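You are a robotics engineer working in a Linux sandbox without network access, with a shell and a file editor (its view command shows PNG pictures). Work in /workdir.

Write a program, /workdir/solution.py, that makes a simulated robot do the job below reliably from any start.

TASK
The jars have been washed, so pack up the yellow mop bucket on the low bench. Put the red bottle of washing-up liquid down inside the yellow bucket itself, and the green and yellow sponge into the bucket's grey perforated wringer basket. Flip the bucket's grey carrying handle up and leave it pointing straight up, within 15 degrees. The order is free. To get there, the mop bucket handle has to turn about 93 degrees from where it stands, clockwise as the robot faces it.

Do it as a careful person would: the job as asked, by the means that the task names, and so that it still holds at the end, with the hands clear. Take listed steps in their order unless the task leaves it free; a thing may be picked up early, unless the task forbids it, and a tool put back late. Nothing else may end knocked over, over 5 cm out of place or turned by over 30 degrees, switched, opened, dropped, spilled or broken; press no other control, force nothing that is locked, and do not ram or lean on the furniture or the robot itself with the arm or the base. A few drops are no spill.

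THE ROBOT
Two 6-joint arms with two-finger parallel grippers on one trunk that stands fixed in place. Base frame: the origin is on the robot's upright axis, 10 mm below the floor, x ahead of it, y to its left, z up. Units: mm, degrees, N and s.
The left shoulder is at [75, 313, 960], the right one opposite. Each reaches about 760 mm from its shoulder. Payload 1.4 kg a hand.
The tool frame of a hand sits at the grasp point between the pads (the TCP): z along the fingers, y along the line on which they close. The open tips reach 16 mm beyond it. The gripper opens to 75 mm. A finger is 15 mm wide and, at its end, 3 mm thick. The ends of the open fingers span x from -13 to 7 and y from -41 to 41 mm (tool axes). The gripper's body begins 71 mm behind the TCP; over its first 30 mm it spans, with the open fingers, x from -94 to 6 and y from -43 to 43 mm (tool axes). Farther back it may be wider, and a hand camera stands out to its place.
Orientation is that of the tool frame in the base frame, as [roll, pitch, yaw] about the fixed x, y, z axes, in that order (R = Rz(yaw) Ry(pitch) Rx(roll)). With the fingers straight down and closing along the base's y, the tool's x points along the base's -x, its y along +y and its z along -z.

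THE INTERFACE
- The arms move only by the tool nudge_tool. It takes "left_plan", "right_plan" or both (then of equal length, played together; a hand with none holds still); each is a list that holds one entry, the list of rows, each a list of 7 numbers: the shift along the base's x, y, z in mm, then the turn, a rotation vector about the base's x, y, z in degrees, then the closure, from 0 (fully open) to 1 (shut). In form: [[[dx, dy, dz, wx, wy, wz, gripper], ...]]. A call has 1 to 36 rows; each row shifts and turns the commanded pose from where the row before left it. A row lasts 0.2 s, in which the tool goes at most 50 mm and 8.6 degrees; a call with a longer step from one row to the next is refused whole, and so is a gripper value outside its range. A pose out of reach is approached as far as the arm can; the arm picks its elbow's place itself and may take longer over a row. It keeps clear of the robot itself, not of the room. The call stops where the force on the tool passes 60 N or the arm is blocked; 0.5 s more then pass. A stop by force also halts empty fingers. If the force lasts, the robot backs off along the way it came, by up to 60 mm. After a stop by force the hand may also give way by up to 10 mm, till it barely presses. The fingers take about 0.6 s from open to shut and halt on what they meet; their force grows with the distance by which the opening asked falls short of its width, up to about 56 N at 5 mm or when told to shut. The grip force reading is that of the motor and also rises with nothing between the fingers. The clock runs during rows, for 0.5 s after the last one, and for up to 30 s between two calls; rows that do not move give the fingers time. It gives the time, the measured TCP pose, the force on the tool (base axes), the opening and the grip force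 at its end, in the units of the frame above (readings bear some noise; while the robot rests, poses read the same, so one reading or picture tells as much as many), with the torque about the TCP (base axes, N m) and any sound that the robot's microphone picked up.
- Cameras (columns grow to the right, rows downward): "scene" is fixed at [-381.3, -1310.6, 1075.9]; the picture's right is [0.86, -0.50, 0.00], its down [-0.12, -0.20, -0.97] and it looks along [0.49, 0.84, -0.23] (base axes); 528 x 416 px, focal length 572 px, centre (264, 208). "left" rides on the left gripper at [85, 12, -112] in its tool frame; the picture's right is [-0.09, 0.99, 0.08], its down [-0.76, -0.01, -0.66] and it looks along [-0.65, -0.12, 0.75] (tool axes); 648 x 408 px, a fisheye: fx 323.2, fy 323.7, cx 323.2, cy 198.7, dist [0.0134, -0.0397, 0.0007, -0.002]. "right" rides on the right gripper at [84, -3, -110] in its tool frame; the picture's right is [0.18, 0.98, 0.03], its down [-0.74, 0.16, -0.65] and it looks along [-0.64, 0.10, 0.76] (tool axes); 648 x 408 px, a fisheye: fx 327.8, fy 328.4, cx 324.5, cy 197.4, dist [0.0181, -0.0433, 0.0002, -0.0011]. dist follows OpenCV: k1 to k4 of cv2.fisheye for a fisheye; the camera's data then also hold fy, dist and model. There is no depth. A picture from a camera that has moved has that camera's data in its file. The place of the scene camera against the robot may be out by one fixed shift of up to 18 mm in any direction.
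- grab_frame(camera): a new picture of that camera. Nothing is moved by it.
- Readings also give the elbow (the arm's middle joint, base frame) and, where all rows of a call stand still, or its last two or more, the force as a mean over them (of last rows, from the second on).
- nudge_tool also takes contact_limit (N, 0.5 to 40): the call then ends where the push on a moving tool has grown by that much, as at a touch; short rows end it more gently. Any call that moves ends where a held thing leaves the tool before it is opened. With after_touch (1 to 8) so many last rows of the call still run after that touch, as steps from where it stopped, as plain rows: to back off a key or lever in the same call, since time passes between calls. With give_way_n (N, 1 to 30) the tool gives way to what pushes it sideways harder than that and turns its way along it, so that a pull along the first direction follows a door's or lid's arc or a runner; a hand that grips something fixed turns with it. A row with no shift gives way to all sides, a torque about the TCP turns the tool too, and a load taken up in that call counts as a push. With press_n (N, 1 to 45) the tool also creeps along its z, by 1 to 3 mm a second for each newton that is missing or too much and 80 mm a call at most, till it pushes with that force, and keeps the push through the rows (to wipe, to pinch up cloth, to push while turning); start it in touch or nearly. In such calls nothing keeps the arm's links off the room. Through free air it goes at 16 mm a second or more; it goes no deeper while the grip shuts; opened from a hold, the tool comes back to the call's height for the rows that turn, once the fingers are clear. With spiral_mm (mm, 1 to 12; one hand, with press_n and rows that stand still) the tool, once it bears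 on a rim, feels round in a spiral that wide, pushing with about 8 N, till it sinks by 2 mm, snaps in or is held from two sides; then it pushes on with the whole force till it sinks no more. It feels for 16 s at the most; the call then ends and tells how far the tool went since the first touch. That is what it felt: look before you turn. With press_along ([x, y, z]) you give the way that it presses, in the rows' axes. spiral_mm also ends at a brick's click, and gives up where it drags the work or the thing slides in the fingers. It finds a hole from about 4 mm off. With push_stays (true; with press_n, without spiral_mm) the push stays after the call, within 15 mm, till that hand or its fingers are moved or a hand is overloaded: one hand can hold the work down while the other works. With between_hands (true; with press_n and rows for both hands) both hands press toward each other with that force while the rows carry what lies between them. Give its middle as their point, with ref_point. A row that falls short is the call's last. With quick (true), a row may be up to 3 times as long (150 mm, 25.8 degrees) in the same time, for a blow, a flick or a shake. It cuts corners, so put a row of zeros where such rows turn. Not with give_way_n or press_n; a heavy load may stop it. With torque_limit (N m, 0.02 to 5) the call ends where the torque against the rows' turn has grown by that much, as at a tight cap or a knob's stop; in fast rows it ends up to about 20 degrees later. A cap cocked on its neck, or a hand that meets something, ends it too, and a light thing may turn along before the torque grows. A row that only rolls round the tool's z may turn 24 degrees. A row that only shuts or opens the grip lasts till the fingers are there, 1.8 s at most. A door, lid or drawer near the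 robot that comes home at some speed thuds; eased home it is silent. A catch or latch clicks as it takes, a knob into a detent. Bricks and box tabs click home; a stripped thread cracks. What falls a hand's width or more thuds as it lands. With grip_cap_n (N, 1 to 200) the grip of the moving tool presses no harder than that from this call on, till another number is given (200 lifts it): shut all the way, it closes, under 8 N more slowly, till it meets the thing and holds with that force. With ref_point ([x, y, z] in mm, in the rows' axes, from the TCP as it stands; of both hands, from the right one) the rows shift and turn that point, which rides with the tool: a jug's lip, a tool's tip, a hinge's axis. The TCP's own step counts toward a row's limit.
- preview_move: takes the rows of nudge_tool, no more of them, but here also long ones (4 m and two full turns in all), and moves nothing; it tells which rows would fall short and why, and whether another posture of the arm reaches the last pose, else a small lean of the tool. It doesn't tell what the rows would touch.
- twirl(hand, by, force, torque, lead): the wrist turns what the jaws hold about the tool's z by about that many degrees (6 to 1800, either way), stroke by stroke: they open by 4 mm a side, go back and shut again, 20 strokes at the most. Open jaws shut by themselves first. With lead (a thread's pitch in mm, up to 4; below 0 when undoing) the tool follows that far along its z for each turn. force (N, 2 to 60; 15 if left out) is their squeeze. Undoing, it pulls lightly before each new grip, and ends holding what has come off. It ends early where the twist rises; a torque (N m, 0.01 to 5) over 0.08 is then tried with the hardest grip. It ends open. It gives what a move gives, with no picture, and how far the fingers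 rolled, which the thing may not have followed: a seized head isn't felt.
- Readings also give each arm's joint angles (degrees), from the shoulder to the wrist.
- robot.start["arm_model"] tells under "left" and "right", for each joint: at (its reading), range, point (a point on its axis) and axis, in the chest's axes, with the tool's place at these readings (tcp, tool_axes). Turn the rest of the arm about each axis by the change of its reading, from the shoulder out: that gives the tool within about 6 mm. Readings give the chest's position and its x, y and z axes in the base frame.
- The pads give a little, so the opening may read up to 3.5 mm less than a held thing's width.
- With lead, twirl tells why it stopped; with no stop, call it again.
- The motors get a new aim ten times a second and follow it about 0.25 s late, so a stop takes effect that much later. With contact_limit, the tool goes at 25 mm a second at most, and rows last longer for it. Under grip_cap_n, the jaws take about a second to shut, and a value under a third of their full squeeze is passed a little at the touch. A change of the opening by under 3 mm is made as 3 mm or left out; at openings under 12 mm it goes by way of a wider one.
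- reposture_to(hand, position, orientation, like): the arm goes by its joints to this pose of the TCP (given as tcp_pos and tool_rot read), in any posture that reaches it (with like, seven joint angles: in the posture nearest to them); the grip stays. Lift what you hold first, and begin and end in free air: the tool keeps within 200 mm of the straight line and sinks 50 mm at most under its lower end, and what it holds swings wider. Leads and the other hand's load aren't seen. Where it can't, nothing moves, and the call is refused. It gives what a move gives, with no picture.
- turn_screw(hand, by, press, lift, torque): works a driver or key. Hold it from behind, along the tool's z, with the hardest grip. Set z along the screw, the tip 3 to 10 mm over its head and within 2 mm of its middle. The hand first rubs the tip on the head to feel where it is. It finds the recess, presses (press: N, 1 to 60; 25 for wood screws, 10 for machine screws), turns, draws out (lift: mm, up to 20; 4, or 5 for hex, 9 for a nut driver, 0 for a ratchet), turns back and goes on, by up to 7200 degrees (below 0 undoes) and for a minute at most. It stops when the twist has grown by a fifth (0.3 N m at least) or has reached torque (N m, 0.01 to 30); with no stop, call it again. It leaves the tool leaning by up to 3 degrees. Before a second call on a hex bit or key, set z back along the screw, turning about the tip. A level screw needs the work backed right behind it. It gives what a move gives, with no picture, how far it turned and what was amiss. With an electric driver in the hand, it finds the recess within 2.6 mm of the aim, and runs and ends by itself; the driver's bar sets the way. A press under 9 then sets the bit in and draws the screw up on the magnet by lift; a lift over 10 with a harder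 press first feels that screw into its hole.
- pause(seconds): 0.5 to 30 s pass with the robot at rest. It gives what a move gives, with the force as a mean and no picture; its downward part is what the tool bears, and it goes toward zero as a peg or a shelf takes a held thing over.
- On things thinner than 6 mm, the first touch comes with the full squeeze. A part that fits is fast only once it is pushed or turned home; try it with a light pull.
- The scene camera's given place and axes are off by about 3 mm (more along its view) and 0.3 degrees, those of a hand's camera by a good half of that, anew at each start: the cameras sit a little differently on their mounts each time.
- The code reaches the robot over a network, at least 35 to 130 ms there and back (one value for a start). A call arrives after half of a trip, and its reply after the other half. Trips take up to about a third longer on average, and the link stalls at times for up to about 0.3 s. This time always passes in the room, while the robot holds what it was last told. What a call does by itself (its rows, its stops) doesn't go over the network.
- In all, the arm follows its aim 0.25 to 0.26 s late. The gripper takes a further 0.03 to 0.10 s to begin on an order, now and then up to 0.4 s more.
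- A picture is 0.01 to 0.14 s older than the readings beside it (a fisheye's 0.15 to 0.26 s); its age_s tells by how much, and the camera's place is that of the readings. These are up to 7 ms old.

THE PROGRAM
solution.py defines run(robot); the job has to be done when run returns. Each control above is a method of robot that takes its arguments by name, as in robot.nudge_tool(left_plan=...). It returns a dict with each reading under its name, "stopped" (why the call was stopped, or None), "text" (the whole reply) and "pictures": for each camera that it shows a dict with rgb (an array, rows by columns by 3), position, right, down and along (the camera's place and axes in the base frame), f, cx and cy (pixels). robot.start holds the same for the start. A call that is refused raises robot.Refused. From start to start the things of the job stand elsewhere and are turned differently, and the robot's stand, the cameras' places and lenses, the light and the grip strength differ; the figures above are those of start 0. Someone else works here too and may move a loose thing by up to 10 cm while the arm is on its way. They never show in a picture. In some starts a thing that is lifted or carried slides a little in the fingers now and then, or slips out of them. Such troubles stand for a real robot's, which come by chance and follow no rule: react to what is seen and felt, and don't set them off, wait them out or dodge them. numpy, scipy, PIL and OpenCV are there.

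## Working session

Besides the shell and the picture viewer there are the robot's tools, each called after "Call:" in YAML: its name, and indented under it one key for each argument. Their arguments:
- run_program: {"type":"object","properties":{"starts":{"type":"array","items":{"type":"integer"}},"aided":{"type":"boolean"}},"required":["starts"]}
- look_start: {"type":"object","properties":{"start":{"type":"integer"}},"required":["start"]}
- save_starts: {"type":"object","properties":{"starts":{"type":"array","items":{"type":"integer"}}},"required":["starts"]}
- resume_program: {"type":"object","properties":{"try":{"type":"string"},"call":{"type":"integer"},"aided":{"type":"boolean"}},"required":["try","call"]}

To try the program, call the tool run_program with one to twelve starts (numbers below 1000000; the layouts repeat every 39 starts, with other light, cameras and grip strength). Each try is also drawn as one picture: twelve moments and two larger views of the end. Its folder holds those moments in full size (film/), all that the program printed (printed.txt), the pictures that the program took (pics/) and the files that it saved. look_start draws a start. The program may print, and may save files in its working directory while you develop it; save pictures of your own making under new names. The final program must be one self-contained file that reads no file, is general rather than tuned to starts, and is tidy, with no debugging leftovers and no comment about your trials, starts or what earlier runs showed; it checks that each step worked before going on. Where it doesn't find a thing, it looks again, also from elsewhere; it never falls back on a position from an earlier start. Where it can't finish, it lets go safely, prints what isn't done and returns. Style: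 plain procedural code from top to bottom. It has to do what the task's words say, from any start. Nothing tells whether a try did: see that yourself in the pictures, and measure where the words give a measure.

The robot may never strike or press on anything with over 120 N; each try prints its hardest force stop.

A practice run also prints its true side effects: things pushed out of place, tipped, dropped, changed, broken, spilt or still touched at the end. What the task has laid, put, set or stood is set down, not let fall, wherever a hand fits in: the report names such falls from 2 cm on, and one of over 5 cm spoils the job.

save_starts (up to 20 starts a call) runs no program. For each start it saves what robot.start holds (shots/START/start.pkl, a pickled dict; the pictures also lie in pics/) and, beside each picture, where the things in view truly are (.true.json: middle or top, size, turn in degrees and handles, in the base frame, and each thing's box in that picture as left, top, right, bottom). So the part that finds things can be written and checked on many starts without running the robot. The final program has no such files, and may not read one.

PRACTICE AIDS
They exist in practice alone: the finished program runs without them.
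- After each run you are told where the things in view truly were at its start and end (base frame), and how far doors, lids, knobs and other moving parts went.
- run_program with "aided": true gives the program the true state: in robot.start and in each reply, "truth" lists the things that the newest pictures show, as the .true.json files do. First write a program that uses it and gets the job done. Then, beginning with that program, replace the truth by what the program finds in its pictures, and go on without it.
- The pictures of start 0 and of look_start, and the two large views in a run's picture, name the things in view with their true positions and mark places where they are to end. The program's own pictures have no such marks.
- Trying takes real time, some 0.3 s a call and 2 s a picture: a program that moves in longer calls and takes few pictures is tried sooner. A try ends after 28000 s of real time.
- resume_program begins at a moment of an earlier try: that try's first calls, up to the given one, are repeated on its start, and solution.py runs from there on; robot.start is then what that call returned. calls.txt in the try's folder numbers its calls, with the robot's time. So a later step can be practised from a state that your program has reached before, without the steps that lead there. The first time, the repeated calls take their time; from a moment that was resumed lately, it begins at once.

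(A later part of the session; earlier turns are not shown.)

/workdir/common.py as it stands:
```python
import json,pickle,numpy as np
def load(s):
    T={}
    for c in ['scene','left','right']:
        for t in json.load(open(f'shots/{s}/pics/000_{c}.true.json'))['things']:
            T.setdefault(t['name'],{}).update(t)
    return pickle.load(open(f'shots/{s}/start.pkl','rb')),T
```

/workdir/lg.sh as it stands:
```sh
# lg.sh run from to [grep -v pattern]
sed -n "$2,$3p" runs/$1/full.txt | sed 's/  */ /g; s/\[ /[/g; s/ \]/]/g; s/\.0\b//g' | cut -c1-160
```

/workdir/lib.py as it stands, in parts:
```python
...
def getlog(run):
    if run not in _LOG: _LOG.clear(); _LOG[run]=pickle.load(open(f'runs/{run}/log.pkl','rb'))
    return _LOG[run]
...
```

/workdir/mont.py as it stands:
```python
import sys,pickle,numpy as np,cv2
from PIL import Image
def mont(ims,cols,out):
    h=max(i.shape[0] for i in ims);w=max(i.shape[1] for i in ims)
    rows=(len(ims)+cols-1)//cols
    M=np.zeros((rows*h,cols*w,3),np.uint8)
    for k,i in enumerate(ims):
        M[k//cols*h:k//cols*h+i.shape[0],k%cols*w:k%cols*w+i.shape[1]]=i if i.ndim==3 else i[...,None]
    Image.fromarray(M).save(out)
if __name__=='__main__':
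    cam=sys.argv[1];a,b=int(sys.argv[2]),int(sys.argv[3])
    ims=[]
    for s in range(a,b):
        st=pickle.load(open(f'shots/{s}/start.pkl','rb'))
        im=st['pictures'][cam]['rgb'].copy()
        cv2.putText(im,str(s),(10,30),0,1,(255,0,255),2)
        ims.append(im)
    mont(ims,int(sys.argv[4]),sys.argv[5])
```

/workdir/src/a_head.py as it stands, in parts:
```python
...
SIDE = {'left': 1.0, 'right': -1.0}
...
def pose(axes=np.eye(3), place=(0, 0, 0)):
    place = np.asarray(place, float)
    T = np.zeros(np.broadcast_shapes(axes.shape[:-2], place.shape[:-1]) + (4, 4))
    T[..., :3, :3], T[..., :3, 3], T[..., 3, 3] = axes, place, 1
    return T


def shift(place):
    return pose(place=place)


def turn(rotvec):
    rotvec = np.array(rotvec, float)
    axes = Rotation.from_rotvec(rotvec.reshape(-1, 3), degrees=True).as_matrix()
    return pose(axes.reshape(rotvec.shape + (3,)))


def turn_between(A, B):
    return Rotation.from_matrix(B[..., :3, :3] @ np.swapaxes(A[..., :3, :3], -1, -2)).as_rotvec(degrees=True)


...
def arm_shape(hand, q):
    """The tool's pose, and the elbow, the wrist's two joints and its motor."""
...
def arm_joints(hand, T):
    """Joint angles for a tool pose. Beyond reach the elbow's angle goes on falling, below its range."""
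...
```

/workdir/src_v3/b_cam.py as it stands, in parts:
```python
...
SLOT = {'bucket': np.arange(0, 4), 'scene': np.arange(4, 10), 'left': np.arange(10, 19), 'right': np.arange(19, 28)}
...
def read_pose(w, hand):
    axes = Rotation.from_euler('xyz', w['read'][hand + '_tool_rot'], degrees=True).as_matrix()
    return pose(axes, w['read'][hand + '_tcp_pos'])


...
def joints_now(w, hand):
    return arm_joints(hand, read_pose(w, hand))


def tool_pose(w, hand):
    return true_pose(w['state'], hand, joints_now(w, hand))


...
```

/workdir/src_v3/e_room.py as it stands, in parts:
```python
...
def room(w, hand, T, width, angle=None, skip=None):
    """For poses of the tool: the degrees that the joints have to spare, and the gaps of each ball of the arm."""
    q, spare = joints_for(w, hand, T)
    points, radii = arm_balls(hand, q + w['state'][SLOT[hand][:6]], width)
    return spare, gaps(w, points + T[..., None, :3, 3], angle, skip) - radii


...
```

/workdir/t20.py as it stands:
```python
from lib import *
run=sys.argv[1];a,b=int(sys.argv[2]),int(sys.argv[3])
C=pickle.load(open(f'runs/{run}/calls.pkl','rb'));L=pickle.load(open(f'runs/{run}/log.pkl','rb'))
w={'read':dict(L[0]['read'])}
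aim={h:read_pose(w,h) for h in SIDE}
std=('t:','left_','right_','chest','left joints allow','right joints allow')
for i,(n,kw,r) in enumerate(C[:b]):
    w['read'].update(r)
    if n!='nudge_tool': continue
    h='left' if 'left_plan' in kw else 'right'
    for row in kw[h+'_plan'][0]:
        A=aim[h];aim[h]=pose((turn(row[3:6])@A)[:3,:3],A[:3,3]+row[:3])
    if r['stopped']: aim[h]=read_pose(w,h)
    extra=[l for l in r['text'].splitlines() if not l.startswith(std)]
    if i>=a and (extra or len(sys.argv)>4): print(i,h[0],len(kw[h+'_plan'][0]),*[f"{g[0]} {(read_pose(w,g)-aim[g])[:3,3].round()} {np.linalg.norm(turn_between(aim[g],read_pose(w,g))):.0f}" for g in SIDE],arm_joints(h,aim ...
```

Call:
run_program:
  starts: [0,1,2,3,4,5,6,7,8,9,34,12]
  aided: true

```text
start 0: the program ran to its end; ended at 569 s after 240 calls; force stops 0; side effects: none; picture: runs/020_start0/film.png
truly, at the start (base frame, mm): washing-up liquid middle [571.0, 323.0, 505.0], turned 63.0 degrees; sponge middle [573.0, -179.0, 409.0]; mop bucket top [573.0, 71.0, 550.0], turned 164.0 degrees; mop bucket handle middle [661.0, 142.0, 634.0], turned to 93.0 degrees (shut 93.0, open -93.0)
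truly, at the end (base frame, mm): washing-up liquid middle [696.0, 20.0, 509.0], turned 81.0 degrees; sponge middle [548.0, 51.0, 566.0]; mop bucket top [554.0, 51.0, 550.0], turned 167.0 degrees; mop bucket handle middle [617.0, 33.0, 731.0], turned to -2.0 degrees (shut 93.0, open -93.0); jar lid middle [512.0, -636.0, 810.0], turned -102.0 degrees
truly, parts that move: mop bucket handle turns from 93 (shut) to -93 (open) degrees: 93 at the start, -2 to 93 on the way, -2 at the end
Done: the bucket is packed and its handle is up.

start 1: the program ran to its end; ended at 389 s after 178 calls; force stops 0; side effects: none; picture: runs/020_start1/film.png
truly, at the start (base frame, mm): washing-up liquid middle [491.0, 268.0, 489.0], turned -114.0 degrees; mop bucket top [663.0, 34.0, 381.0], turned -178.0 degrees; sponge middle [371.0, -186.0, 393.0]; mop bucket top [508.0, 29.0, 534.0], turned -178.0 degrees; mop bucket handle middle [570.0, 124.0, 618.0], turned to 93.0 degrees (shut 93.0, open -93.0); jar lid middle [532.0, -499.0, 794.0], turned -104.0 degrees
truly, at the end (base frame, mm): washing-up liquid middle [661.0, 25.0, 493.0], turned -73.0 degrees; sponge middle [500.0, -10.0, 550.0]; mop bucket top [495.0, -6.0, 534.0], turned -174.0 degrees; mop bucket handle middle [560.0, 1.0, 715.0], turned to 0.0 degrees (shut 93.0, open -93.0); jar lid middle [532.0, -499.0, 794.0], turned -104.0 degrees
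truly, parts that move: mop bucket handle turns from 93 (shut) to -93 (open) degrees: 93 at the start, 0 to 93 on the way, 0 at the end
! 109 the left forearm leant on something, up to 6 N
! 110 the left forearm leant on something, up to 8 N
Done: the bucket is packed and its handle is up.

start 2: the program ran to its end; ended at 391 s after 167 calls; force stops 0; side effects: sponge was let fall 3 cm into its place; picture: runs/020_start2/film.png
truly, at the start (base frame, mm): washing-up liquid middle [579.0, 343.0, 493.0], turned -93.0 degrees; sponge middle [392.0, -195.0, 397.0]; mop bucket top [621.0, 111.0, 537.0], turned 0.0 degrees; mop bucket handle middle [557.0, 18.0, 622.0], turned to 93.0 degrees (shut 93.0, open -93.0)
truly, at the end (base frame, mm): washing-up liquid middle [448.0, 107.0, 497.0], turned -86.0 degrees; mop bucket top [470.0, 105.0, 384.0], turned 0.0 degrees; sponge middle [632.0, 110.0, 554.0]; mop bucket top [625.0, 106.0, 537.0], turned 0.0 degrees; mop bucket handle middle [561.0, 102.0, 719.0], turned to 2.3 degrees (shut 93.0, open -93.0); jar lid middle [475.0, -542.0, 797.0], turned -88.0 degrees
truly, parts that move: mop bucket handle turns from 93 (shut) to -93 (open) degrees: 93 at the start, 2.3 to 93 on the way, 2.3 at the end
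Done: the bucket is packed and its handle is up.

start 3: the program ran to its end; ended at 276 s after 128 calls; force stops 0; side effects: none; picture: runs/020_start3/film.png
truly, at the start (base frame, mm): washing-up liquid middle [523.0, 327.0, 494.0], turned -39.0 degrees; mop bucket top [608.0, 108.0, 385.0], turned -165.0 degrees; sponge middle [491.0, -197.0, 398.0]; mop bucket top [458.0, 68.0, 538.0], turned -165.0 degrees; mop bucket handle middle [497.0, 175.0, 623.0], turned to 93.0 degrees (shut 93.0, open -93.0)
truly, at the end (base frame, mm): washing-up liquid middle [616.0, 137.0, 498.0], turned -40.0 degrees; mop bucket top [608.0, 108.0, 385.0], turned -165.0 degrees; sponge middle [453.0, 70.0, 555.0]; mop bucket top [458.0, 68.0, 538.0], turned -165.0 degrees; mop bucket handle middle [520.0, 86.0, 720.0], turned to 1.0 degrees (shut 93.0, open -93.0); jar lid middle [469.0, -541.0, 798.0], turned -83.0 degrees
truly, parts that move: mop bucket handle turns from 93 (shut) to -93 (open) degrees: 93 at the start, 1 to 93 on the way, 1 at the end
Done: the bucket is packed and its handle is up.

start 4: the program ran to its end; ended at 322 s after 145 calls; force stops 0; side effects: none; picture: runs/020_start4/film.png
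truly, at the start (base frame, mm): washing-up liquid middle [400.0, 406.0, 492.0], turned 160.0 degrees; sponge middle [395.0, -232.0, 396.0]; mop bucket top [464.0, 56.0, 536.0], turned 170.0 degrees; mop bucket handle middle [543.0, 136.0, 621.0], turned to 93.0 degrees (shut 93.0, open -93.0)
truly, at the end (base frame, mm): washing-up liquid middle [583.0, 32.0, 496.0], turned 97.0 degrees; sponge middle [437.0, 60.0, 553.0]; mop bucket top [438.0, 53.0, 536.0], turned 169.0 degrees; mop bucket handle middle [502.0, 39.0, 718.0], turned to -1.3 degrees (shut 93.0, open -93.0); jar lid middle [586.0, -521.0, 796.0], turned -37.0 degrees
truly, parts that move: mop bucket handle turns from 93 (shut) to -93 (open) degrees: 93 at the start, -1.3 to 93 on the way, -1.3 at the end
Done: the bucket is packed and its handle is up.

start 5: the program ran to its end; ended at 532 s after 211 calls; force stops 0; side effects: sponge was let fall 2 cm into its place; picture: runs/020_start5/film.png
truly, at the start (base frame, mm): washing-up liquid middle [543.0, 451.0, 492.0], turned -91.0 degrees; mop bucket top [662.0, 254.0, 384.0], turned -178.0 degrees; sponge middle [495.0, -161.0, 396.0]; mop bucket top [507.0, 248.0, 537.0], turned -178.0 degrees; mop bucket handle middle [568.0, 343.0, 621.0], turned to 93.0 degrees (shut 93.0, open -93.0)
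truly, at the end (base frame, mm): washing-up liquid middle [686.0, 226.0, 496.0], turned -74.0 degrees; mop bucket top [662.0, 233.0, 384.0], turned 179.0 degrees; sponge middle [501.0, 240.0, 553.0]; mop bucket top [507.0, 234.0, 537.0], turned 179.0 degrees; mop bucket handle middle [572.0, 236.0, 719.0], turned to 1.3 degrees (shut 93.0, open -93.0); jar lid middle [587.0, -513.0, 797.0], turned -65.0 degrees
truly, parts that move: mop bucket handle turns from 93 (shut) to -93 (open) degrees: 93 at the start, 1.3 to 93 on the way, 1.3 at the end
Done: the bucket is packed and its handle is up.

start 6: the program ran to its end; ended at 413 s after 173 calls; force stops 0; side effects: sponge was let fall 3 cm into its place; picture: runs/020_start6/film.png
truly, at the start (base frame, mm): washing-up liquid middle [538.0, 409.0, 497.0], turned 159.0 degrees; mop bucket top [422.0, 199.0, 388.0], turned 2.0 degrees; sponge middle [461.0, -54.0, 401.0]; mop bucket top [577.0, 203.0, 541.0], turned 2.0 degrees; mop bucket handle middle [515.0, 109.0, 626.0], turned to 93.0 degrees (shut 93.0, open -93.0)
truly, at the end (base frame, mm): washing-up liquid middle [407.0, 202.0, 501.0], turned 170.0 degrees; sponge middle [583.0, 190.0, 558.0]; mop bucket top [578.0, 194.0, 541.0], turned 0.0 degrees; mop bucket handle middle [513.0, 191.0, 723.0], turned to 2.0 degrees (shut 93.0, open -93.0)
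truly, parts that move: mop bucket handle turns from 93 (shut) to -93 (open) degrees: 93 at the start, 2 to 93 on the way, 2 at the end
Done: the bucket is packed and its handle is up.

start 7: the program ran to its end; ended at 443 s after 245 calls; force stops 0; side effects: mop bucket was pushed out of place; sponge was let fall 3 cm into its place; picture: runs/020_start7/film.png
truly, at the start (base frame, mm): washing-up liquid middle [324.0, 405.0, 494.0], turned 86.0 degrees; sponge middle [423.0, -121.0, 398.0]; mop bucket top [553.0, 159.0, 539.0], turned 23.0 degrees; mop bucket handle middle [530.0, 48.0, 623.0], turned to 93.0 degrees (shut 93.0, open -93.0)
truly, at the end (base frame, mm): washing-up liquid middle [307.0, 104.0, 498.0], turned 92.0 degrees; sponge middle [483.0, 147.0, 555.0]; mop bucket top [479.0, 144.0, 539.0], turned 15.0 degrees; mop bucket handle middle [417.0, 125.0, 720.0], turned to 1.3 degrees (shut 93.0, open -93.0); jar lid middle [527.0, -487.0, 799.0], turned -52.0 degrees
truly, parts that move: mop bucket handle turns from 93 (shut) to -93 (open) degrees: 93 at the start, 1.3 to 93 on the way, 1.3 at the end
Mishap: the bottle does not go in
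Done: the bucket is packed and its handle is up.

start 8: the program ran to its end; ended at 277 s after 136 calls; force stops 0; side effects: none; picture: runs/020_start8/film.png
truly, at the start (base frame, mm): washing-up liquid middle [466.0, 292.0, 488.0], turned -34.0 degrees; mop bucket top [411.0, -10.0, 379.0], turned -7.0 degrees; sponge middle [534.0, -306.0, 391.0]; mop bucket top [565.0, -30.0, 532.0], turned -7.0 degrees; mop bucket handle middle [489.0, -114.0, 616.0], turned to 93.0 degrees (shut 93.0, open -93.0)
truly, at the end (base frame, mm): washing-up liquid middle [399.0, -11.0, 492.0], turned -69.0 degrees; sponge middle [557.0, -33.0, 548.0]; mop bucket top [564.0, -31.0, 532.0], turned -7.0 degrees; mop bucket handle middle [500.0, -23.0, 714.0], turned to 0.6 degrees (shut 93.0, open -93.0); jar lid middle [456.0, -607.0, 792.0], turned -90.0 degrees
truly, parts that move: mop bucket handle turns from 93 (shut) to -93 (open) degrees: 93 at the start, 0.6 to 93 on the way, 0.6 at the end
! 58 right hand out of reach, approached as far as the arm can: row 1 (row 1: joint 4 at i
Mishap: a pose is out of reach
Done: the bucket is packed and its handle is up.

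start 9: the program ran to its end; ended at 376 s after 177 calls; force stops 0; side effects: mop bucket was pushed out of place; picture: runs/020_start9/film.png
truly, at the start (base frame, mm): washing-up liquid middle [468.0, 341.0, 490.0], turned -23.0 degrees; mop bucket top [442.0, 52.0, 381.0], turned 6.0 degrees; sponge middle [528.0, -305.0, 394.0]; mop bucket top [597.0, 67.0, 534.0], turned 6.0 degrees; mop bucket handle middle [542.0, -31.0, 619.0], turned to 93.0 degrees (shut 93.0, open -93.0)
truly, at the end (base frame, mm): washing-up liquid middle [368.0, 49.0, 494.0], turned -53.0 degrees; sponge middle [535.0, 76.0, 555.0]; mop bucket top [540.0, 64.0, 534.0], turned 6.0 degrees; mop bucket handle middle [476.0, 55.0, 716.0], turned to 1.8 degrees (shut 93.0, open -93.0); jar lid middle [553.0, -616.0, 794.0], turned -123.0 degrees
truly, parts that move: mop bucket handle turns from 93 (shut) to -93 (open) degrees: 93 at the start, 1.8 to 93 on the way, 1.8 at the end
Mishap: there is no room for a push
Mishap: there is no room for a push
Mishap: there is no room for a push
Mishap: there is no room for a push
Mishap: there is no room for a push
Mishap: there is no room for a push
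Mishap: there is no room for a push
Mishap: there is no room for a push
Not done: pushing the bucket back to its place.

start 34: the program ran to its end; ended at 408 s after 185 calls; force stops 0; side effects: none; picture: runs/020_start34/film.png
truly, at the start (base frame, mm): washing-up liquid middle [365.0, 397.0, 502.0], turned -98.0 degrees; mop bucket top [530.0, -11.0, 394.0], turned 74.0 degrees; sponge middle [472.0, -170.0, 406.0]; mop bucket top [571.0, 138.0, 547.0], turned 74.0 degrees; mop bucket handle middle [643.0, 50.0, 631.0], turned to 93.0 degrees (shut 93.0, open -93.0); jar lid middle [499.0, -450.0, 807.0], turned -83.0 degrees
truly, at the end (base frame, mm): washing-up liquid middle [534.0, -21.0, 506.0], turned -48.0 degrees; sponge middle [566.0, 127.0, 578.0]; mop bucket handle middle [565.0, 73.0, 729.0], turned to 3.2 degrees (shut 93.0, open -93.0); jar lid middle [499.0, -450.0, 807.0], turned -83.0 degrees
truly, parts that move: mop bucket handle turns from 93 (shut) to -93 (open) degrees: 93 at the start, 3.2 to 93 on the way, 3.2 at the end
Done: the bucket is packed and its handle is up.

start 12: the program ran to its end; ended at 445 s after 208 calls; force stops 0; side effects: none; picture: runs/020_start12/film.png
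truly, at the start (base frame, mm): washing-up liquid middle [342.0, 364.0, 495.0], turned 151.0 degrees; sponge middle [396.0, -144.0, 399.0]; mop bucket top [479.0, 94.0, 540.0], turned 179.0 degrees; mop bucket handle middle [545.0, 186.0, 624.0], turned to 93.0 degrees (shut 93.0, open -93.0)
truly, at the end (base frame, mm): washing-up liquid middle [633.0, 102.0, 499.0], turned 95.0 degrees; sponge middle [481.0, 97.0, 573.0]; mop bucket handle middle [543.0, 93.0, 722.0], turned to -0.2 degrees (shut 93.0, open -93.0); jar lid middle [510.0, -564.0, 800.0], turned -40.0 degrees
truly, parts that move: mop bucket handle turns from 93 (shut) to -93 (open) degrees: 93 at the start, -0.2 to 93 on the way, -0.2 at the end
Mishap: stopped in row 13 (left hand): the arm was blocked; the commanded pose is now the 
! 70 the left forearm leant on something, up to 30 N
Mishap: stopped in row 28 (left hand): the arm was blocked; the commanded pose is now the 
! 118 right hand out of reach, approached as far as the arm can: row 7 (row 7: the arm is 
Mishap: a pose is out of reach
Mishap: the fingers did not get round the sponge
Done: the bucket is packed and its handle is up.
```

```bash
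cd /workdir; export OMP_NUM_THREADS=1 OPENBLAS_NUM_THREADS=1; sh lg.sh 020_start7 1 200 | grep -v " fl \|refit\|jar\|mv pick_up" | cut -c1-140 | head -64; echo; sh lg.sh 020_start9 1 200 | grep "push \[\|drawn\|plan " | head -8; echo;  sh lg.sh 020_start12 1 200 | grep "push \[\|drawn\|plan \|Mishap\|^!"
```

```text
search 2 True [-6.9 135.4 -2.6 23.6] B [0.1 2.4 0.4] [493, 133] 93
[5 c7 t22] spot bottle left [-8.2 3.3 3.2] dyaw 5 tilt 0/0 0.13 B [-2.4 3.7 0.2] [493, 133] 93
[8 c15 t51] spot sponge right [-6.5 0.5 3.1] dyaw 2 tilt 0/15 0.4 B [-1. 4.6 0.1] [493, 133] 93
[9 c16 t51] packed sponge False [-167.4 -208.7 15.8] 15 B [-0.8 4.4 0.2] [493, 133] 93
[10 c18 t58] spot sponge right [-2.3 3.6 4.2] dyaw -1 tilt 0/15 0.59 B [-1.2 4.4 1.2] [493, 133] 93
[10 c18 t58] plan sponge right [0. 0.4] q [12. 110. 68. -3. 76. 116.] held [25. 3. 11.]
[13 c31 t82] grip pick_up r lag [-1.8 -0.6 0.4] w 49.8 4 B [-1.2 4.4 1.2] [493, 133] 93
[13 c34 t86] place 0.2 [-19. -18.4 0. -0.1 47. -3.8 0. 0.] r lag [1.1 -0.3 0.3] w 49.8 4 W 0 [3. 0.6 10.8] dyaw -3 tilt 0/17
[15 c39 t101] mv put_in r lag [-0.6 -1.1 -1.4] w 49.8 3.7 [-11.2 4.9 13.7] dyaw -3 tilt 62/49 B [-1.1 4.4 1.3] [493, 133] 93
[17 c42 t103] mv put_in r lag [-0.9 -0.2 -3.4] w 49.8 3.8 [-11.4 4.4 12.7] dyaw -3 tilt 62/49 B [-1.1 4.5 1.3] [493, 133] 93
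[17 c45 t106] settle r lag [-2.6 -2.1 -7.1] w 49.8 4.2 0
[19 c48 t109] mv put_in r lag [-0.3 -0.6 0.1] w 49.8 3.5 [-10.9 3.6 12.3] dyaw -3 tilt 62/49 B [-1. 4.4 1.3] [493, 133] 93
[21 c51 t111] mv put_in r lag [-1.6 -1.3 -1.6] w 49.8 3.4 [-10.4 4.4 12.6] dyaw -3 tilt 62/49 B [-1. 4.4 1.3] [493, 133] 93
[21 c53 t115] mv set_down r lag [5.6 6.1 8.7] w 49.8 3.8 [-8.5 6.7 8.5] dyaw -4 tilt 64/47 B [-1. 4.4 1.3] [493, 133] 93
[22 c56 t118] grip set_down r lag [3.8 4.2 10.8] w 69.9 0.2 B [-1. 4.4 1.3] [493, 133] 93
[24 c61 t128] packed sponge True [67.8 -1.8 171.] 15 B [-0.9 4.6 2.] [493, 133] 93
[26 c63 t128] packed bottle False [-47. 312.8 110.] 0 B [-1. 4. 2.] [493, 133] 93
[27 c66 t142] spot bottle left [-6.8 2.4 4.5] dyaw 1 tilt 0/0 -0.45 B [-1.1 5. 1.5] [493, 133] 93
[27 c66 t142] plan bottle left [0. 0.] q [31. 63. 132. -26. 119. 70.] held [45. 0. 78.]
[30 c76 t159] grip pick_up l lag [1. 1.9 -2.2] w 30.1 56.3 B [-1.9 5.1 1.1] [493, 133] 93
[30 c78 t162] place 0 [-105.7 -2.2 55.2 0. -0. 0.] l lag [-1. -0.3 0.9] w 30.1 55.9 W 10.4 [-8.2 4.9 6.] dyaw 0 tilt 0/1
[32 c83 t178] mv put_in l lag [8.4 -2.2 7.] w 30.2 56.1 [10. 8.6 4.9] dyaw 1 tilt 2/10 B [-1.7 4.2 1.1] [493, 133] 93
[34 c89 t184] mv put_in l lag [1.5 -1.3 -1.4] w 30.2 56.3 [8.8 9.3 3.7] dyaw 2 tilt 1/11 B [-1.7 4.3 1.2] [493, 133] 93
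[36 c92 t188] mv put_in l lag [6.8 -3.4 0.9] w 30.2 56.1 [8.8 8.9 4.] dyaw 1 tilt 2/10 B [-0. 4.3 1.2] [491, 133] 93
[36 c96 t192] settle l lag [-3.9 1.3 -3.8] w 30.2 55.4 3
[38 c99 t199] mv rise l lag [-6.3 2.9 -13.9] w 30.2 55.9 [11.8 10.5 5.] dyaw 1 tilt 3/13 B [-0.2 4.2 1.3] [475, 131] 93
[38 c99 t199] place 0 [-105.7 -2.2 56. 0. -0. 0.] l lag [-6.3 2.9 -13.9] w 30.2 55.9 W 3 [11.8 10.5 5.] dyaw 1 tilt 3/13
[40 c103 t203] mv put_in l lag [-6.4 2.7 -12.6] w 30.2 56.1 [9.1 10. 5.3] dyaw 2 tilt 2/12 B [-1.2 4. 1.4] [475, 131] 93
[42 c110 t211] mv put_in l lag [2.5 2.7 -4.5] w 30.1 55.9 [15.2 10.4 4.] dyaw 1 tilt 1/13 B [5.3 4.6 1.4] [468, 130] 93
[42 c114 t215] settle l lag [-5.8 1.5 -6.2] w 30.1 55.9 1
[44 c117 t219] mv rise l lag [-9. 5.2 -18.4] w 30.1 55.6 [14.1 9.8 2.7] dyaw 2 tilt 4/16 B [0.3 4.5 1.4] [454, 128] 93
[44 c117 t219] place 0 [-105.7 -2.2 55.8 0. 0. 0.] l lag [-9. 5.2 -18.4] w 30.1 55.6 W 1 [14.1 9.8 2.7] dyaw 2 tilt 4/16
[46 c121 t224] mv put_in l lag [-9.3 4.3 -16.4] w 30.1 55.9 [13.4 8.7 2.6] dyaw 2 tilt 3/16 B [-0.9 4. 1.4] [454, 128] 93
[48 c127 t230] mv put_in l lag [1. 1.4 -6.9] w 30.1 56 [14. 8.1 1.6] dyaw 2 tilt 1/13 B [6.8 4.9 1.4] [446, 127] 93
[48 c131 t235] settle l lag [-5.5 3.3 -7.6] w 30.1 56.3 1
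[50 c134 t238] mv rise l lag [-8.9 4.1 -15.1] w 30.1 55.7 [13.8 7.5 2.9] dyaw 2 tilt 4/17 B [-0.6 3.9 1.4] [434, 127] 93
[50 c134 t238] place 0 [-105.7 -2.4 56.2 0. 0.1 -0.] l lag [-8.9 4.1 -15.1] w 30.1 55.7 W 1 [13.8 7.5 2.9] dyaw 2 tilt 4/17
[52 c138 t242] mv put_in l lag [-7.9 4.3 -16.5] w 30.1 56.1 [12.3 7.2 2.4] dyaw 2 tilt 3/16 B [-1.7 3.4 1.5] [434, 127] 93
[54 c144 t249] mv put_in l lag [-2.7 3.4 -7.7] w 30.1 56.4 [11.1 7.9 1.] dyaw 2 tilt 1/14 B [-1.1 3.2 1.4] [433, 127] 93
[56 c151 t257] mv put_in l lag [-1.2 3.5 -5.1] w 30.1 55.6 [9.4 5.8 2.4] dyaw 2 tilt 1/12 B [8.2 4. 1.5] [423, 126] 93
[58 c158 t269] mv rise l lag [-10.1 6.5 -16.3] w 30.1 55.9 [11.1 9.1 5.] dyaw 2 tilt 5/15 B [-1.3 3.6 1.5] [416, 126] 93
Mishap: the bottle does not go in
[59 c160 t270] mv rise l lag [-6.8 3.4 -12.6] w 30.1 56 [10.2 9. 3.8] dyaw 1 tilt 7/16 B [-1.8 3.4 1.5] [416, 126] 93
[59 c162 t282] mv set_down l lag [-6.9 -5.3 2.1] w 30.1 55.7 [-15. 13.8 2.4] dyaw -0 tilt 2/3 B [-1.8 3.4 1.5] [416, 126] 93
[60 c166 t285] grip set_down l lag [-3.9 -1.9 0.7] w 44.1 0 B [-1.8 3.4 1.5] [416, 126] 93
[60 c167 t287] mv free_hands l lag [-2.1 -1.5 1.4] w 44.1 0 B [-1.8 3.4 1.5] [416, 126] 93
[63 c176 t317] packed bottle False [-19.7 269.6 110.7] 0 B [-1.2 4.1 1.3] [416, 126] 93
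[64 c178 t322] spot bottle left [-10.1 2.1 4.3] dyaw 1 tilt 0/0 -0.5 B [-0.9 4.8 1.3] [416, 126] 93
[64 c178 t322] plan bottle left [0. 0.] q [17. 62. 128. -11. 102. 91.] held [19. 0. 88.]
[67 c187 t337] grip pick_up l lag [1.5 -0.6 -1.6] w 30.1 55.7 B [-1. 5.1 1.3] [416, 126] 93
[67 c190 t341] place 0 [-112.9 9.2 -29. 0. 0. 0.] l lag [-0.4 -0.4 0.4] w 30.1 56.1 W 6.1 [-10.3 6.3 9.4] dyaw 2 tilt 0/0
[69 c194 t351] mv put_in l lag [-2.5 0.1 -6.6] w 30.1 56.3 [-1.4 3.5 6.] dyaw 1 tilt 1/1 B [-1.8 3.8 1.3] [416, 126] 93
[72 c202 t358] mv put_in l lag [-3. -1. -1.] w 30.1 55.9 [-2.2 4. 6.4] dyaw 1 tilt 1/1 B [-1.8 3.7 1.3] [416, 126] 93
[74 c207 t364] mv put_in l lag [1. -3. 1.] w 30.1 56 [-3.3 4.2 7.3] dyaw 1 tilt 0/1 B [-1.7 3.9 1.3] [416, 126] 93
[76 c212 t368] mv put_in l lag [-2.6 -1. -0.9] w 30.1 56.5 [-3.5 1.9 6.5] dyaw 1 tilt 0/1 B [-1.7 4. 1.3] [416, 126] 93
[76 c215 t372] mv set_down l lag [2. -3.3 6.] w 30.1 55.9 [-3.9 2.4 6.3] dyaw 1 tilt 0/1 B [-1.7 4. 1.3] [416, 126] 93
[77 c219 t375] grip set_down l lag [-1.5 -0.8 0.1] w 44.1 0.1 B [-1.7 4. 1.3] [416, 126] 93
[79 c224 t386] packed bottle True [-111.3 4. 114.7] 0 B [-1.6 3.7 1.3] [416, 126] 93
[81 c226 t386] plan_handle left 4.9 [-24. 42. 4. -38. -8. -13. 4.]
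[81 c226 t386] plan_handle right 0.1 [0. 36. 29. 8. -2. -1. -1.]
[84 c234 t410] mv raise_handle r lag [-1.3 -1.4 -1.7] w 0 39.3 B [-1.7 4.1 0.9] [416, 126] 93
handle [1. 18.] B [-1.5 3.1 0.8] [416, 127] 1.3
Done: the bucket is packed and its handle is up.

[10 c18 t58] plan sponge right [0. 12.1] q [0. 116. 45. -8. 99. 22.] held [2. -0. 4.]
[10 c18 t58] plan sponge right [0. 1.4] q [5. 116. 65. -43. 110. 21.] held [-17. -0. 21.]
[10 c18 t58] plan sponge right [0. 0.] q [6. 116. 64. -42. 111. 21.] held [-18. -0. 22.]
[11 c22 t92] push [381.4 48. 580.8] [-64.6 -6.8 -0.] 8 [-18.1 -0.3 40.4 0.9]
drawn -50 -54 7 B [3.4 2.5 5.] [477, 60] 93
[18 c42 t139] plan sponge right [0. 0.] q [6. 116. 65. -41. 112. 23.] held [-17. 0. 21.]
[34 c82 t216] push [293.4 39.2 501.3] [68.7 7.4 0.] 63 [-11. 0.2 -30.8 0.5]
[36 c85 t219] push [293.2 39.1 501.3] [68.7 7.3 0.] 63 [-11. 0.2 -31.1 0.7]

[10 c19 t67] plan bottle left [0. 2.] q [-3. 71. 137. -51. 52. -55.] held [62. 0. 65.]
Mishap: stopped in row 13 (left hand): the arm was blocked; the commanded pose is now the measured one
! 70 the left forearm leant on something, up to 30 N
Mishap: stopped in row 28 (left hand): the arm was blocked; the commanded pose is now the measured one
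[31 c76 t176] plan sponge right [0. 0.] q [9. 113. 57. 16. 50. -91.] held [-16. -0. 15.]
! 118 right hand out of reach, approached as far as the arm can: row 7 (row 7: the arm is stretched; short by 3 mm and 1 degrees)
Mishap: a pose is out of reach
[48 c139 t303] plan sponge right [0. 0.] q [9. 113. 54. 15. 49. -87.] held [-15. 0. 15.]
Mishap: the fingers did not get round the sponge
[54 c153 t330] plan sponge right [0. 0.] q [21. 103. 66. 12. 68. -81.] held [-9. 0. 21.]
```

```bash
cd /workdir; export OMP_NUM_THREADS=1 OPENBLAS_NUM_THREADS=1; cat > t34.py <<'E'
from lib import *
np.set_printoptions(precision=0)
for run in sys.argv[1:]:
    C=pickle.load(open(f'runs/{run}/calls.pkl','rb'));L=getlog(run)
    for i,(n,kw,r) in enumerate(C):
        if 'leant' in r['text'] or 'blocked' in r['text']:
            l=[l for l in L if int(l['tag'].split()[0][1:])<=i][-1];w=dict(l['w'],read=r)
            h='left' if 'left_plan' in kw else 'right'
            q=joints_now(w,h);T,P=arm_shape(h,q+w['state'][SLOT[h][:6]])
            g=room(w,h,tool_pose(w,h),r[h+'_width'])[1]
            print(run,i,L.index(l) if 0 else '',l['tag'],h,q,'tcp',T[:3,3],'elbow',P[0],'pitch',P[1],'yaw',P[2],g.min(-1),g.argmin(-1),r[h+'_wrist_force'])
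E
python t34.py 020_start1 020_start12 018_start0; sh lg.sh 020_start12 8 40 | cut -c1-130; python t20.py 020_start12 62 72 1 | cut -c1-170
```

```text
020_start1 109  c107 push/bucket_stays left [-21. 106.  86. -54. 133. -95.] tcp [373.  23. 500.] elbow [313. 200. 881.] pitch [321. 196. 629.] yaw [365. 179. 573.] [-14. -31.  98. 105.] [39 50 41 56] [-8.2, 1.1, 5.8]
020_start1 110  c107 push/bucket_stays left [-20. 107.  81. -47. 136. -93.] tcp [383.  24. 498.] elbow [314. 207. 877.] pitch [340. 197. 626.] yaw [382. 182. 567.] [-14. -31.  94. 112.] [42 50 41 56] [-8.0, 3.2, 8.7]
020_start12 63  c63 is_packed/inspect left [-18.  69.  26.  76.  74.   4.] tcp [556. 197. 852.] elbow [ 315.  222. 1054.] pitch [ 554.  148. 1089.] yaw [ 563.  145. 1016.] [157. 214. 445.   3.] [ 1  1  1 52] [-1.3, 0.2, -0.5]
020_start12 70  c70 free_hands left [29. 43. 26. 76. 86.  1.] tcp [ 491.  563. 1072.] elbow [ 234.  400. 1152.] pitch [ 414.  502. 1296.] yaw [ 450.  523. 1235.] [ 493.  519.  672. -175.] [ 1  1  1 50] [0.0, 0.3, -0.2]
018_start0 152  c150 push/bucket_stays left [-15.  96.  89. -32. 109. -64.] tcp [432. 105. 489.] elbow [333. 227. 935.] pitch [360. 219. 685.] yaw [398. 209. 622.] [-41. -18.  85. 126.] [50 50  2 56] [-6.8, 3.6, 5.1]
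018_start0 153  c150 push/bucket_stays left [-16.  99.  75. -21. 109. -64.] tcp [472.  89. 485.] elbow [331. 224. 922.] pitch [403. 203. 681.] yaw [440. 193. 618.] [-37. -31.  81. 135.] [50 44  2  3] [-7.6, 3.0, 4.9]
[10 c19 t67] plan bottle left [0. 2.] q [-3. 71. 137. -51. 52. -55.] held [62. 0. 65.]
[11 c21 t77] refit bottle [-0.5 -1.4 4.2] 0.98 was [-3.7 -1.9 -0.6] dyaw 2 tilt 0/0 B [2.1 -0.9 -3.6] [543, 94] 93
[11 c22 t78] mv pick_up l lag [-3.5 1. 0.1] w 75 0 B [2.1 -0.9 -3.6] [543, 94] 93
[12 c24 t80] refit bottle [4.5 0.9 0.1] 0.98 was [-4.2 -3.3 3.6] dyaw 2 tilt 0/0 B [2.1 -0.9 -3.6] [543, 94] 93
[12 c25 t81] mv pick_up l lag [5.7 -2.4 0.8] w 75 0.2 B [2.1 -0.9 -3.6] [543, 94] 93
[12 c29 t87] mv pick_up l lag [-0.8 -0. -1.7] w 75 0.1 B [2.1 -0.9 -3.6] [543, 94] 93
[13 c31 t88] grip pick_up l lag [-1.2 1. -2.4] w 30.1 55.2 B [2.1 -0.9 -3.6] [543, 94] 93
[13 c32 t91] mv pick_up l lag [1.3 -1. 2.] w 30.1 55 [0.7 -1.2 4.1] dyaw 2 tilt 1/1 B [2.1 -0.9 -3.6] [543, 94] 93
[13 c33 t92] place 2.5 [-118. -12.7 23.2 2.7 -0. -0.1] l lag [1.1 -0.4 2.1] w 30.1 55.2 W 8.5 [0.5 -0.5 4.2] dyaw 2 tilt 1/0
[15 c38 t106] mv put_in l lag [6. -2.6 8.7] w 30.1 54.8 [18.5 -0.2 7.8] dyaw 2 tilt 2/6 B [2.2 -1.3 -3.5] [543, 94] 93
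[15 c42 t111] settle l lag [-2.6 0.9 -14.7] w 30.1 55.5 6.3
[17 c45 t115] mv put_in l lag [0.6 -1.6 0.8] w 30.1 54.9 [15.9 0.6 6.] dyaw 1 tilt 0/8 B [2.1 -1.4 -3.5] [543, 94] 93
[19 c48 t119] mv put_in l lag [-1. -1.6 -1.4] w 30.1 54.6 [16.3 -0.4 5.8] dyaw 2 tilt 0/8 B [2.1 -1.6 -3.4] [543, 94] 93
[22 c52 t122] mv put_in l lag [-0.9 -1.8 -1.4] w 30.1 54.9 [16.3 -0.7 5.8] dyaw 2 tilt 0/8 B [2.2 -1.6 -3.4] [543, 94] 93
[22 c53 t126] mv set_down l lag [5.2 -4. 7.9] w 30.1 54.8 [21.3 -1.8 4.1] dyaw 2 tilt 1/8 B [2.2 -1.6 -3.4] [543, 94] 93
[22 c54 t128] fl set_down l lag [-2.6 -0.7 -5.6] w 30.1 55.1 B [2.2 -1.6 -3.4] [543, 94] 93
[22 c55 t130] fl set_down l lag [3.8 -1.5 4.6] w 30.1 54.7 B [2.2 -1.6 -3.4] [543, 94] 93
[23 c57 t131] grip set_down l lag [-4.2 1.9 -4.4] w 44.2 0 B [2.2 -1.6 -3.4] [543, 94] 93
[24 c60 t140] fl put_in l lag [6.3 -0.5 -1.1] w 44.2 0.1 B [2.2 -1.6 -3.4] [543, 94] 93
Mishap: stopped in row 13 (left hand): the arm was blocked; the commanded pose is now the measured one
[27 c68 t153] packed bottle True [-87.5 -11.3 119.6] 0 B [2.4 -2.2 -2.6] [543, 94] 93
[29 c70 t153] packed sponge False [146.2 237.8 18.6] 16 B [2.3 -2.1 -2.6] [543, 94] 93
! 70 the left forearm leant on something, up to 30 N
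Mishap: stopped in row 28 (left hand): the arm was blocked; the commanded pose is now the measured one
[30 c73 t163] packed sponge False [146.1 237.8 18.6] 16 B [2.2 -2.1 -2.6] [543, 94] 93
[31 c76 t176] spot sponge right [1.8 -3.7 0.4] dyaw 2 tilt 0/16 0.47 B [2.2 -2.1 -2.6] [543, 94] 93
[31 c76 t176] plan sponge right [0. 0.] q [9. 113. 57. 16. 50. -91.] held [-16. -0. 15.]
[32 c78 t187] refit sponge [8.4 -3.1 -0.7] 0.91 was [1.8 -3.7 0.4] dyaw 2 tilt 0/16 B [2.6 -1. -2.6] [543, 94] 93
[32 c79 t189] mv pick_up r lag [2. 2.4 0.3] w 75 0.1 B [2.6 -1. -2.6] [543, 94] 93
[33 c83 t192] refit sponge [-1.5 3. -1.8] 0.87 was [10.2 -6.7 -0.3] dyaw 2 tilt 0/16 B [3. -0.4 -2.9] [543, 94] 93
[33 c84 t194] mv pick_up r lag [4.5 -0.2 1.6] w 75 0.1 B [3. -0.4 -2.9] [543, 94] 93
[33 c86 t197] mv pick_up r lag [2.3 0.6 2.7] w 74.9 0 B [3. -0.4 -2.9] [543, 94] 93
[34 c91 t202] grip pick_up r lag [1. 0.3 1.9] w 52.5 8.6 B [3. -0.4 -2.9] [543, 94] 93
63 l 13 l [0. 0. 0.] 0 r [ 1.  2. -0.] 1 [-17.5  69.   26.3  76.1  74.2   3.6] [0. 0. 0. 0. 0. 0.] [-1.3, 0.2, -0.5] 75.0 0.1 stops so far: 1 / stopped in row 13 (left ha
66 l 6 l [-6.  6. 10.] 4 r [ 1.  2. -0.] 1 [-26.5  65.8  37.4  66.2  83.4   4.8] [  0.2   5.4 -12.8  10.8  -0.4  -0.7] [8.5, -3.2, 3.8] 75.0 0.0 stops so far: 1
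70 l 28 l [0. 0. 0.] 0 r [ 2.  3. -1.] 1 [29.2 42.9 25.8 76.3 85.7  0.7] [0. 0. 0. 0. 0. 0.] [0.0, 0.3, -0.2] 75.0 0.0 the left forearm leant on something, up to 30 N / s
```

```bash
cd /workdir; export OMP_NUM_THREADS=1 OPENBLAS_NUM_THREADS=1; cat > t35.py <<'E'
from lib import *
np.set_printoptions(precision=0)
for run in sorted(glob.glob('runs/'+sys.argv[1])):
    C=pickle.load(open(f'{run}/calls.pkl','rb'));L=getlog(run[5:]);w={'read':dict(L[0]['read'])}
    aim={h:read_pose(w,h) for h in SIDE};o=[]
    for i,(n,kw,r) in enumerate(C):
        w['read'].update(r)
        if n!='nudge_tool': continue
        h='left' if 'left_plan' in kw else 'right';e=[]
        for row in kw[h+'_plan'][0]:
            A=aim[h];aim[h]=pose((turn(row[3:6])@A)[:3,:3],A[:3,3]+row[:3]);e.append(arm_joints(h,aim[h])[2])
        if r['stopped'] or 'out of reach' in r['text']: aim[h]=read_pose(w,h)
        if min(e)<24 or r[h+'_joint angles'][3]<20: o.append(f"{i}:{min(e):.0f}/{e[-1]:.0f}/{r[h+'_joint angles'][3]:.0f}")
        if 'out of reach' in r['text']: o.append([l for l in r['text'].splitlines() if 'out of reach' in l][0][55:]+str(r[h+'_joint angles']))
    if o: print(run[5:],*o)
E
python t35.py '020*'; python -c "
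from common import *
st,_=load(0)
for j in st['arm_model']['left']['joints'] if 'joints' in st['arm_model']['left'] else st['arm_model']['left'].items(): print(j)" | cut -c1-150
```

```text
020_start0 26:18/18/18 27:18/47/47 124:20/20/23 125:20/23/20 126:20/20/22 127:20/20/18 130:20/50/50 212:23/23/17 213:23/23/20 216:23/54/52
020_start1 87:22/22/28 88:23/28/30 149:24/24/22 150:24/24/24 153:24/46/46
020_start12 34:21/21/23 37:21/21/23 38:21/22/25 39:21/21/24 40:20/20/19 41:20/24/28 52:18/18/14 53:16/16/14 54:16/16/16 55:16/16/17 58:16/45/1 59:45/45/1 60:31/31/2 61:31/31/2 63:32/88/1 66:27/37/2 70:38/95/2 74:26/26/16 114:26/26/16 115:26/28/14 116:28/28/14 117:28/28/15 118:17/17/21 an: row 7 (row 7: the arm is stretched; short by 3.0 mm and 1.0 degrees)[41.5, 101.0, 0.0, 20.7, 43.5, 87.1, 2.5] 121:20/40/39 179:22/22/19 180:20/20/16 181:20/20/16 184:20/46/45
020_start2 68:23/23/22 69:22/22/21 70:22/22/21 73:22/52/52
020_start3 59:17/17/21 60:18/23/24 61:23/24/25
020_start34 68:17/17/15 69:16/16/14 70:16/16/14 73:16/41/42 117:24/24/23 118:24/24/28 119:22/22/25 120:22/22/25 124:22/47/47 170:17/17/18 173:17/17/16 174:17/17/15 175:17/40/41 177:17/17/20 178:17/30/29
020_start4 52:21/21/30 55:21/21/29 58:21/43/48 72:16/16/22 73:16/23/25 74:23/25/27 116:18/18/18 117:17/17/18 118:17/17/18 121:17/47/48
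020_start5 162:17/17/16 163:17/18/13 164:18/18/13 167:19/48/47 168:26/26/17 169:26/26/17
020_start6 74:18/18/18 75:18/20/21 76:20/20/23 79:20/46/45 166:26/26/19
020_start7 52:17/17/19 53:17/20/23 54:20/20/22 57:20/47/47
020_start8 46:17/17/18 47:17/17/15 48:16/16/13 49:16/16/8 52:16/38/8 53:26/26/12 54:26/26/13 58:26/95/14 an: row 1 (row 1: joint 4 at its end (1 is at the shoulder); short by 13.0 mm and 2.0 degrees)[28.3, 78.6, 0.0, 13.5, 89.0, 90.2, 0.3] 61:16/95/95
020_start9 69:19/19/22 70:20/23/20 71:23/23/24 74:23/51/50
('at', [-40.06, 4.28, 0.0, 92.33, 83.04, 90.7, -39.97])
('range', [[-148.0, 173.0], [-88.0, 118.0], [0.0, 0.0], [2.0, 175.0], [-88.0, 88.0], [2.0, 178.0], [-118.0, 118.0]])
('point', [[60.0, 300.0, -40.9], [75.3, 312.9, 0.0], [75.3, 312.9, 0.0], [90.4, 325.5, 263.3], [281.9, 486.6, 294.7], [312.5, 512.3, 220.9], [282.2, 4
('axis', [[0.0, 0.0, -1.0], [-0.6436, 0.7654, 0.0], [0.0, 0.0, 0.0], [-0.6436, 0.7654, 0.0], [-0.6436, 0.7654, 0.0], [0.7653, 0.6436, 0.0062], [0.0031
('slides', [False, False, False, False, False, False, False])
('tcp', [237.8, 489.1, 54.5])
('tool_axes', [[-1.0, -0.0017, 0.0031], [-0.0017, 0.9999, 0.0134], [-0.0031, 0.0134, -0.9999]])
```

```bash
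cd /workdir; export OMP_NUM_THREADS=1 OPENBLAS_NUM_THREADS=1; cat > t36.py <<'E'
from lib import *
np.set_printoptions(precision=1)
for run in sorted(glob.glob('runs/'+sys.argv[1])):
    C=pickle.load(open(f'{run}/calls.pkl','rb'));L=getlog(run[5:]);w={'read':dict(L[0]['read'])}
    aim={h:read_pose(w,h) for h in SIDE};E={};F=[];k={h:0 for h in SIDE}
    for i,(n,kw,r) in enumerate(C):
        w['read'].update(r)
        if n=='reposture_to':
            k[kw['hand']]+=1;aim[kw['hand']]=pose(Rotation.from_euler('xyz',kw['orientation'],degrees=True).as_matrix(),kw['position'])
        if n!='nudge_tool': continue
        h='left' if 'left_plan' in kw else 'right'
        for row in kw[h+'_plan'][0]:
            A=aim[h];aim[h]=pose((turn(row[3:6])@A)[:3,:3],A[:3,3]+row[:3])
        j=r[h+'_joint angles'];q=np.array([-j[0],j[1],j[3],j[4],180-j[5],-j[6]])
        F.append((arm_shape(h,q)[0]-read_pose(w,h))[:3,3])
        if r[h+'_width']>45 and not r['stopped']: E.setdefault(h[0]+str(k[h]),[]).append(np.r_[(read_pose(w,h)@shift([-44,0,-240])-aim[h]@shift([-44,0,-240]))[:3,3],turn_between(aim[h],read_pose(w,h))@aim[h][:3,:3]])
    print(run[5:],abs(np.array(F)).max(0),*[f"{a}({len(e)}){np.median(e,0)}" for a,e in E.items() if len(e)>4])
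E
python t36.py '020*' | sed 's/  */ /g'
```

```text
020_start0 [ 0.6 741.2 0.9] r0(40)[ 1.5 -0.6 -1. 0.1 -0. -0.1] l0(30)[1.4 0.7 2. 0.1 0. 0.1]
020_start1 [ 0.7 652.5 0.8] r0(29)[ 0.1 1.2 0.8 0.2 0.3 -0. ] l0(20)[ 0.1 1.3 0.7 0.1 -0.4 -0. ]
020_start12 [ 0.8 752.8 1. ] r0(39)[ 3.5 2.2 2. -0.3 0.5 0.2] l0(14)[-0.7 0.2 -0.3 -0.1 0.2 0. ] l2(6)[ 2.3 0.4 0.4 -0.2 0.4 0.1] r1(29)[ 3.1 -0.4 0.4 0. 0.4 -0. ]
020_start2 [ 0.7 826.7 0.8] r0(33)[-0.3 0. 0. 0.2 -0.2 0. ] l0(18)[ 0.5 0.6 3.2 -0.1 -0.4 -0. ]
020_start3 [ 0.7 766.1 0.9] r0(29)[ 1.2 -0.7 -0.1 -0. 0. 0.1] l0(16)[-0.2 0.4 1.5 -0. -0.3 0. ]
020_start34 [ 0.8 737.8 1. ] r0(42)[ 0.1 -0. 0.5 -0. 0.1 0.1] l0(13)[-0.7 -1.2 2.3 -0.2 -0.1 0.2]
020_start4 [ 0.7 773. 0.9] r0(30)[ 0.1 -0.1 2. -0.2 0.2 -0.1] l0(20)[ 0.1 -0.9 -0.8 -0. -0.1 0. ]
020_start5 [ 0.9 1041.6 0.9] r0(37)[ 1.5 -0.2 1.5 0. -0.1 -0.2] l0(28)[ 2.2 -0. 0.1 -0.1 0.3 0.1]
020_start6 [ 0.9 1009.6 0.9] r0(39)[-0.1 -0.2 -0.1 0.1 -0.2 0.1] l0(22)[-1.2 0.8 2.6 -0.2 -0.1 0.1]
020_start7 [ 1. 902.7 0.9] r0(41)[-0.3 -0.8 -2.3 0.1 -0.2 0.2] l0(23)[ 0.2 -0.9 0.5 0.2 -0.2 -0. ]
020_start8 [ 0.8 576.7 0.6] r0(31)[ 1.4 -0.5 2.6 0.1 -0. 0. ] l0(14)[-0.5 0.4 0.9 -0.1 0.2 0.3]
020_start9 [ 0.8 750.5 0.8] r0(36)[ 1.8 -0.5 -0.5 0.2 0.4 -0. ] l0(27)[-0.7 -0.4 2.4 -0. -0.4 0.1]
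```

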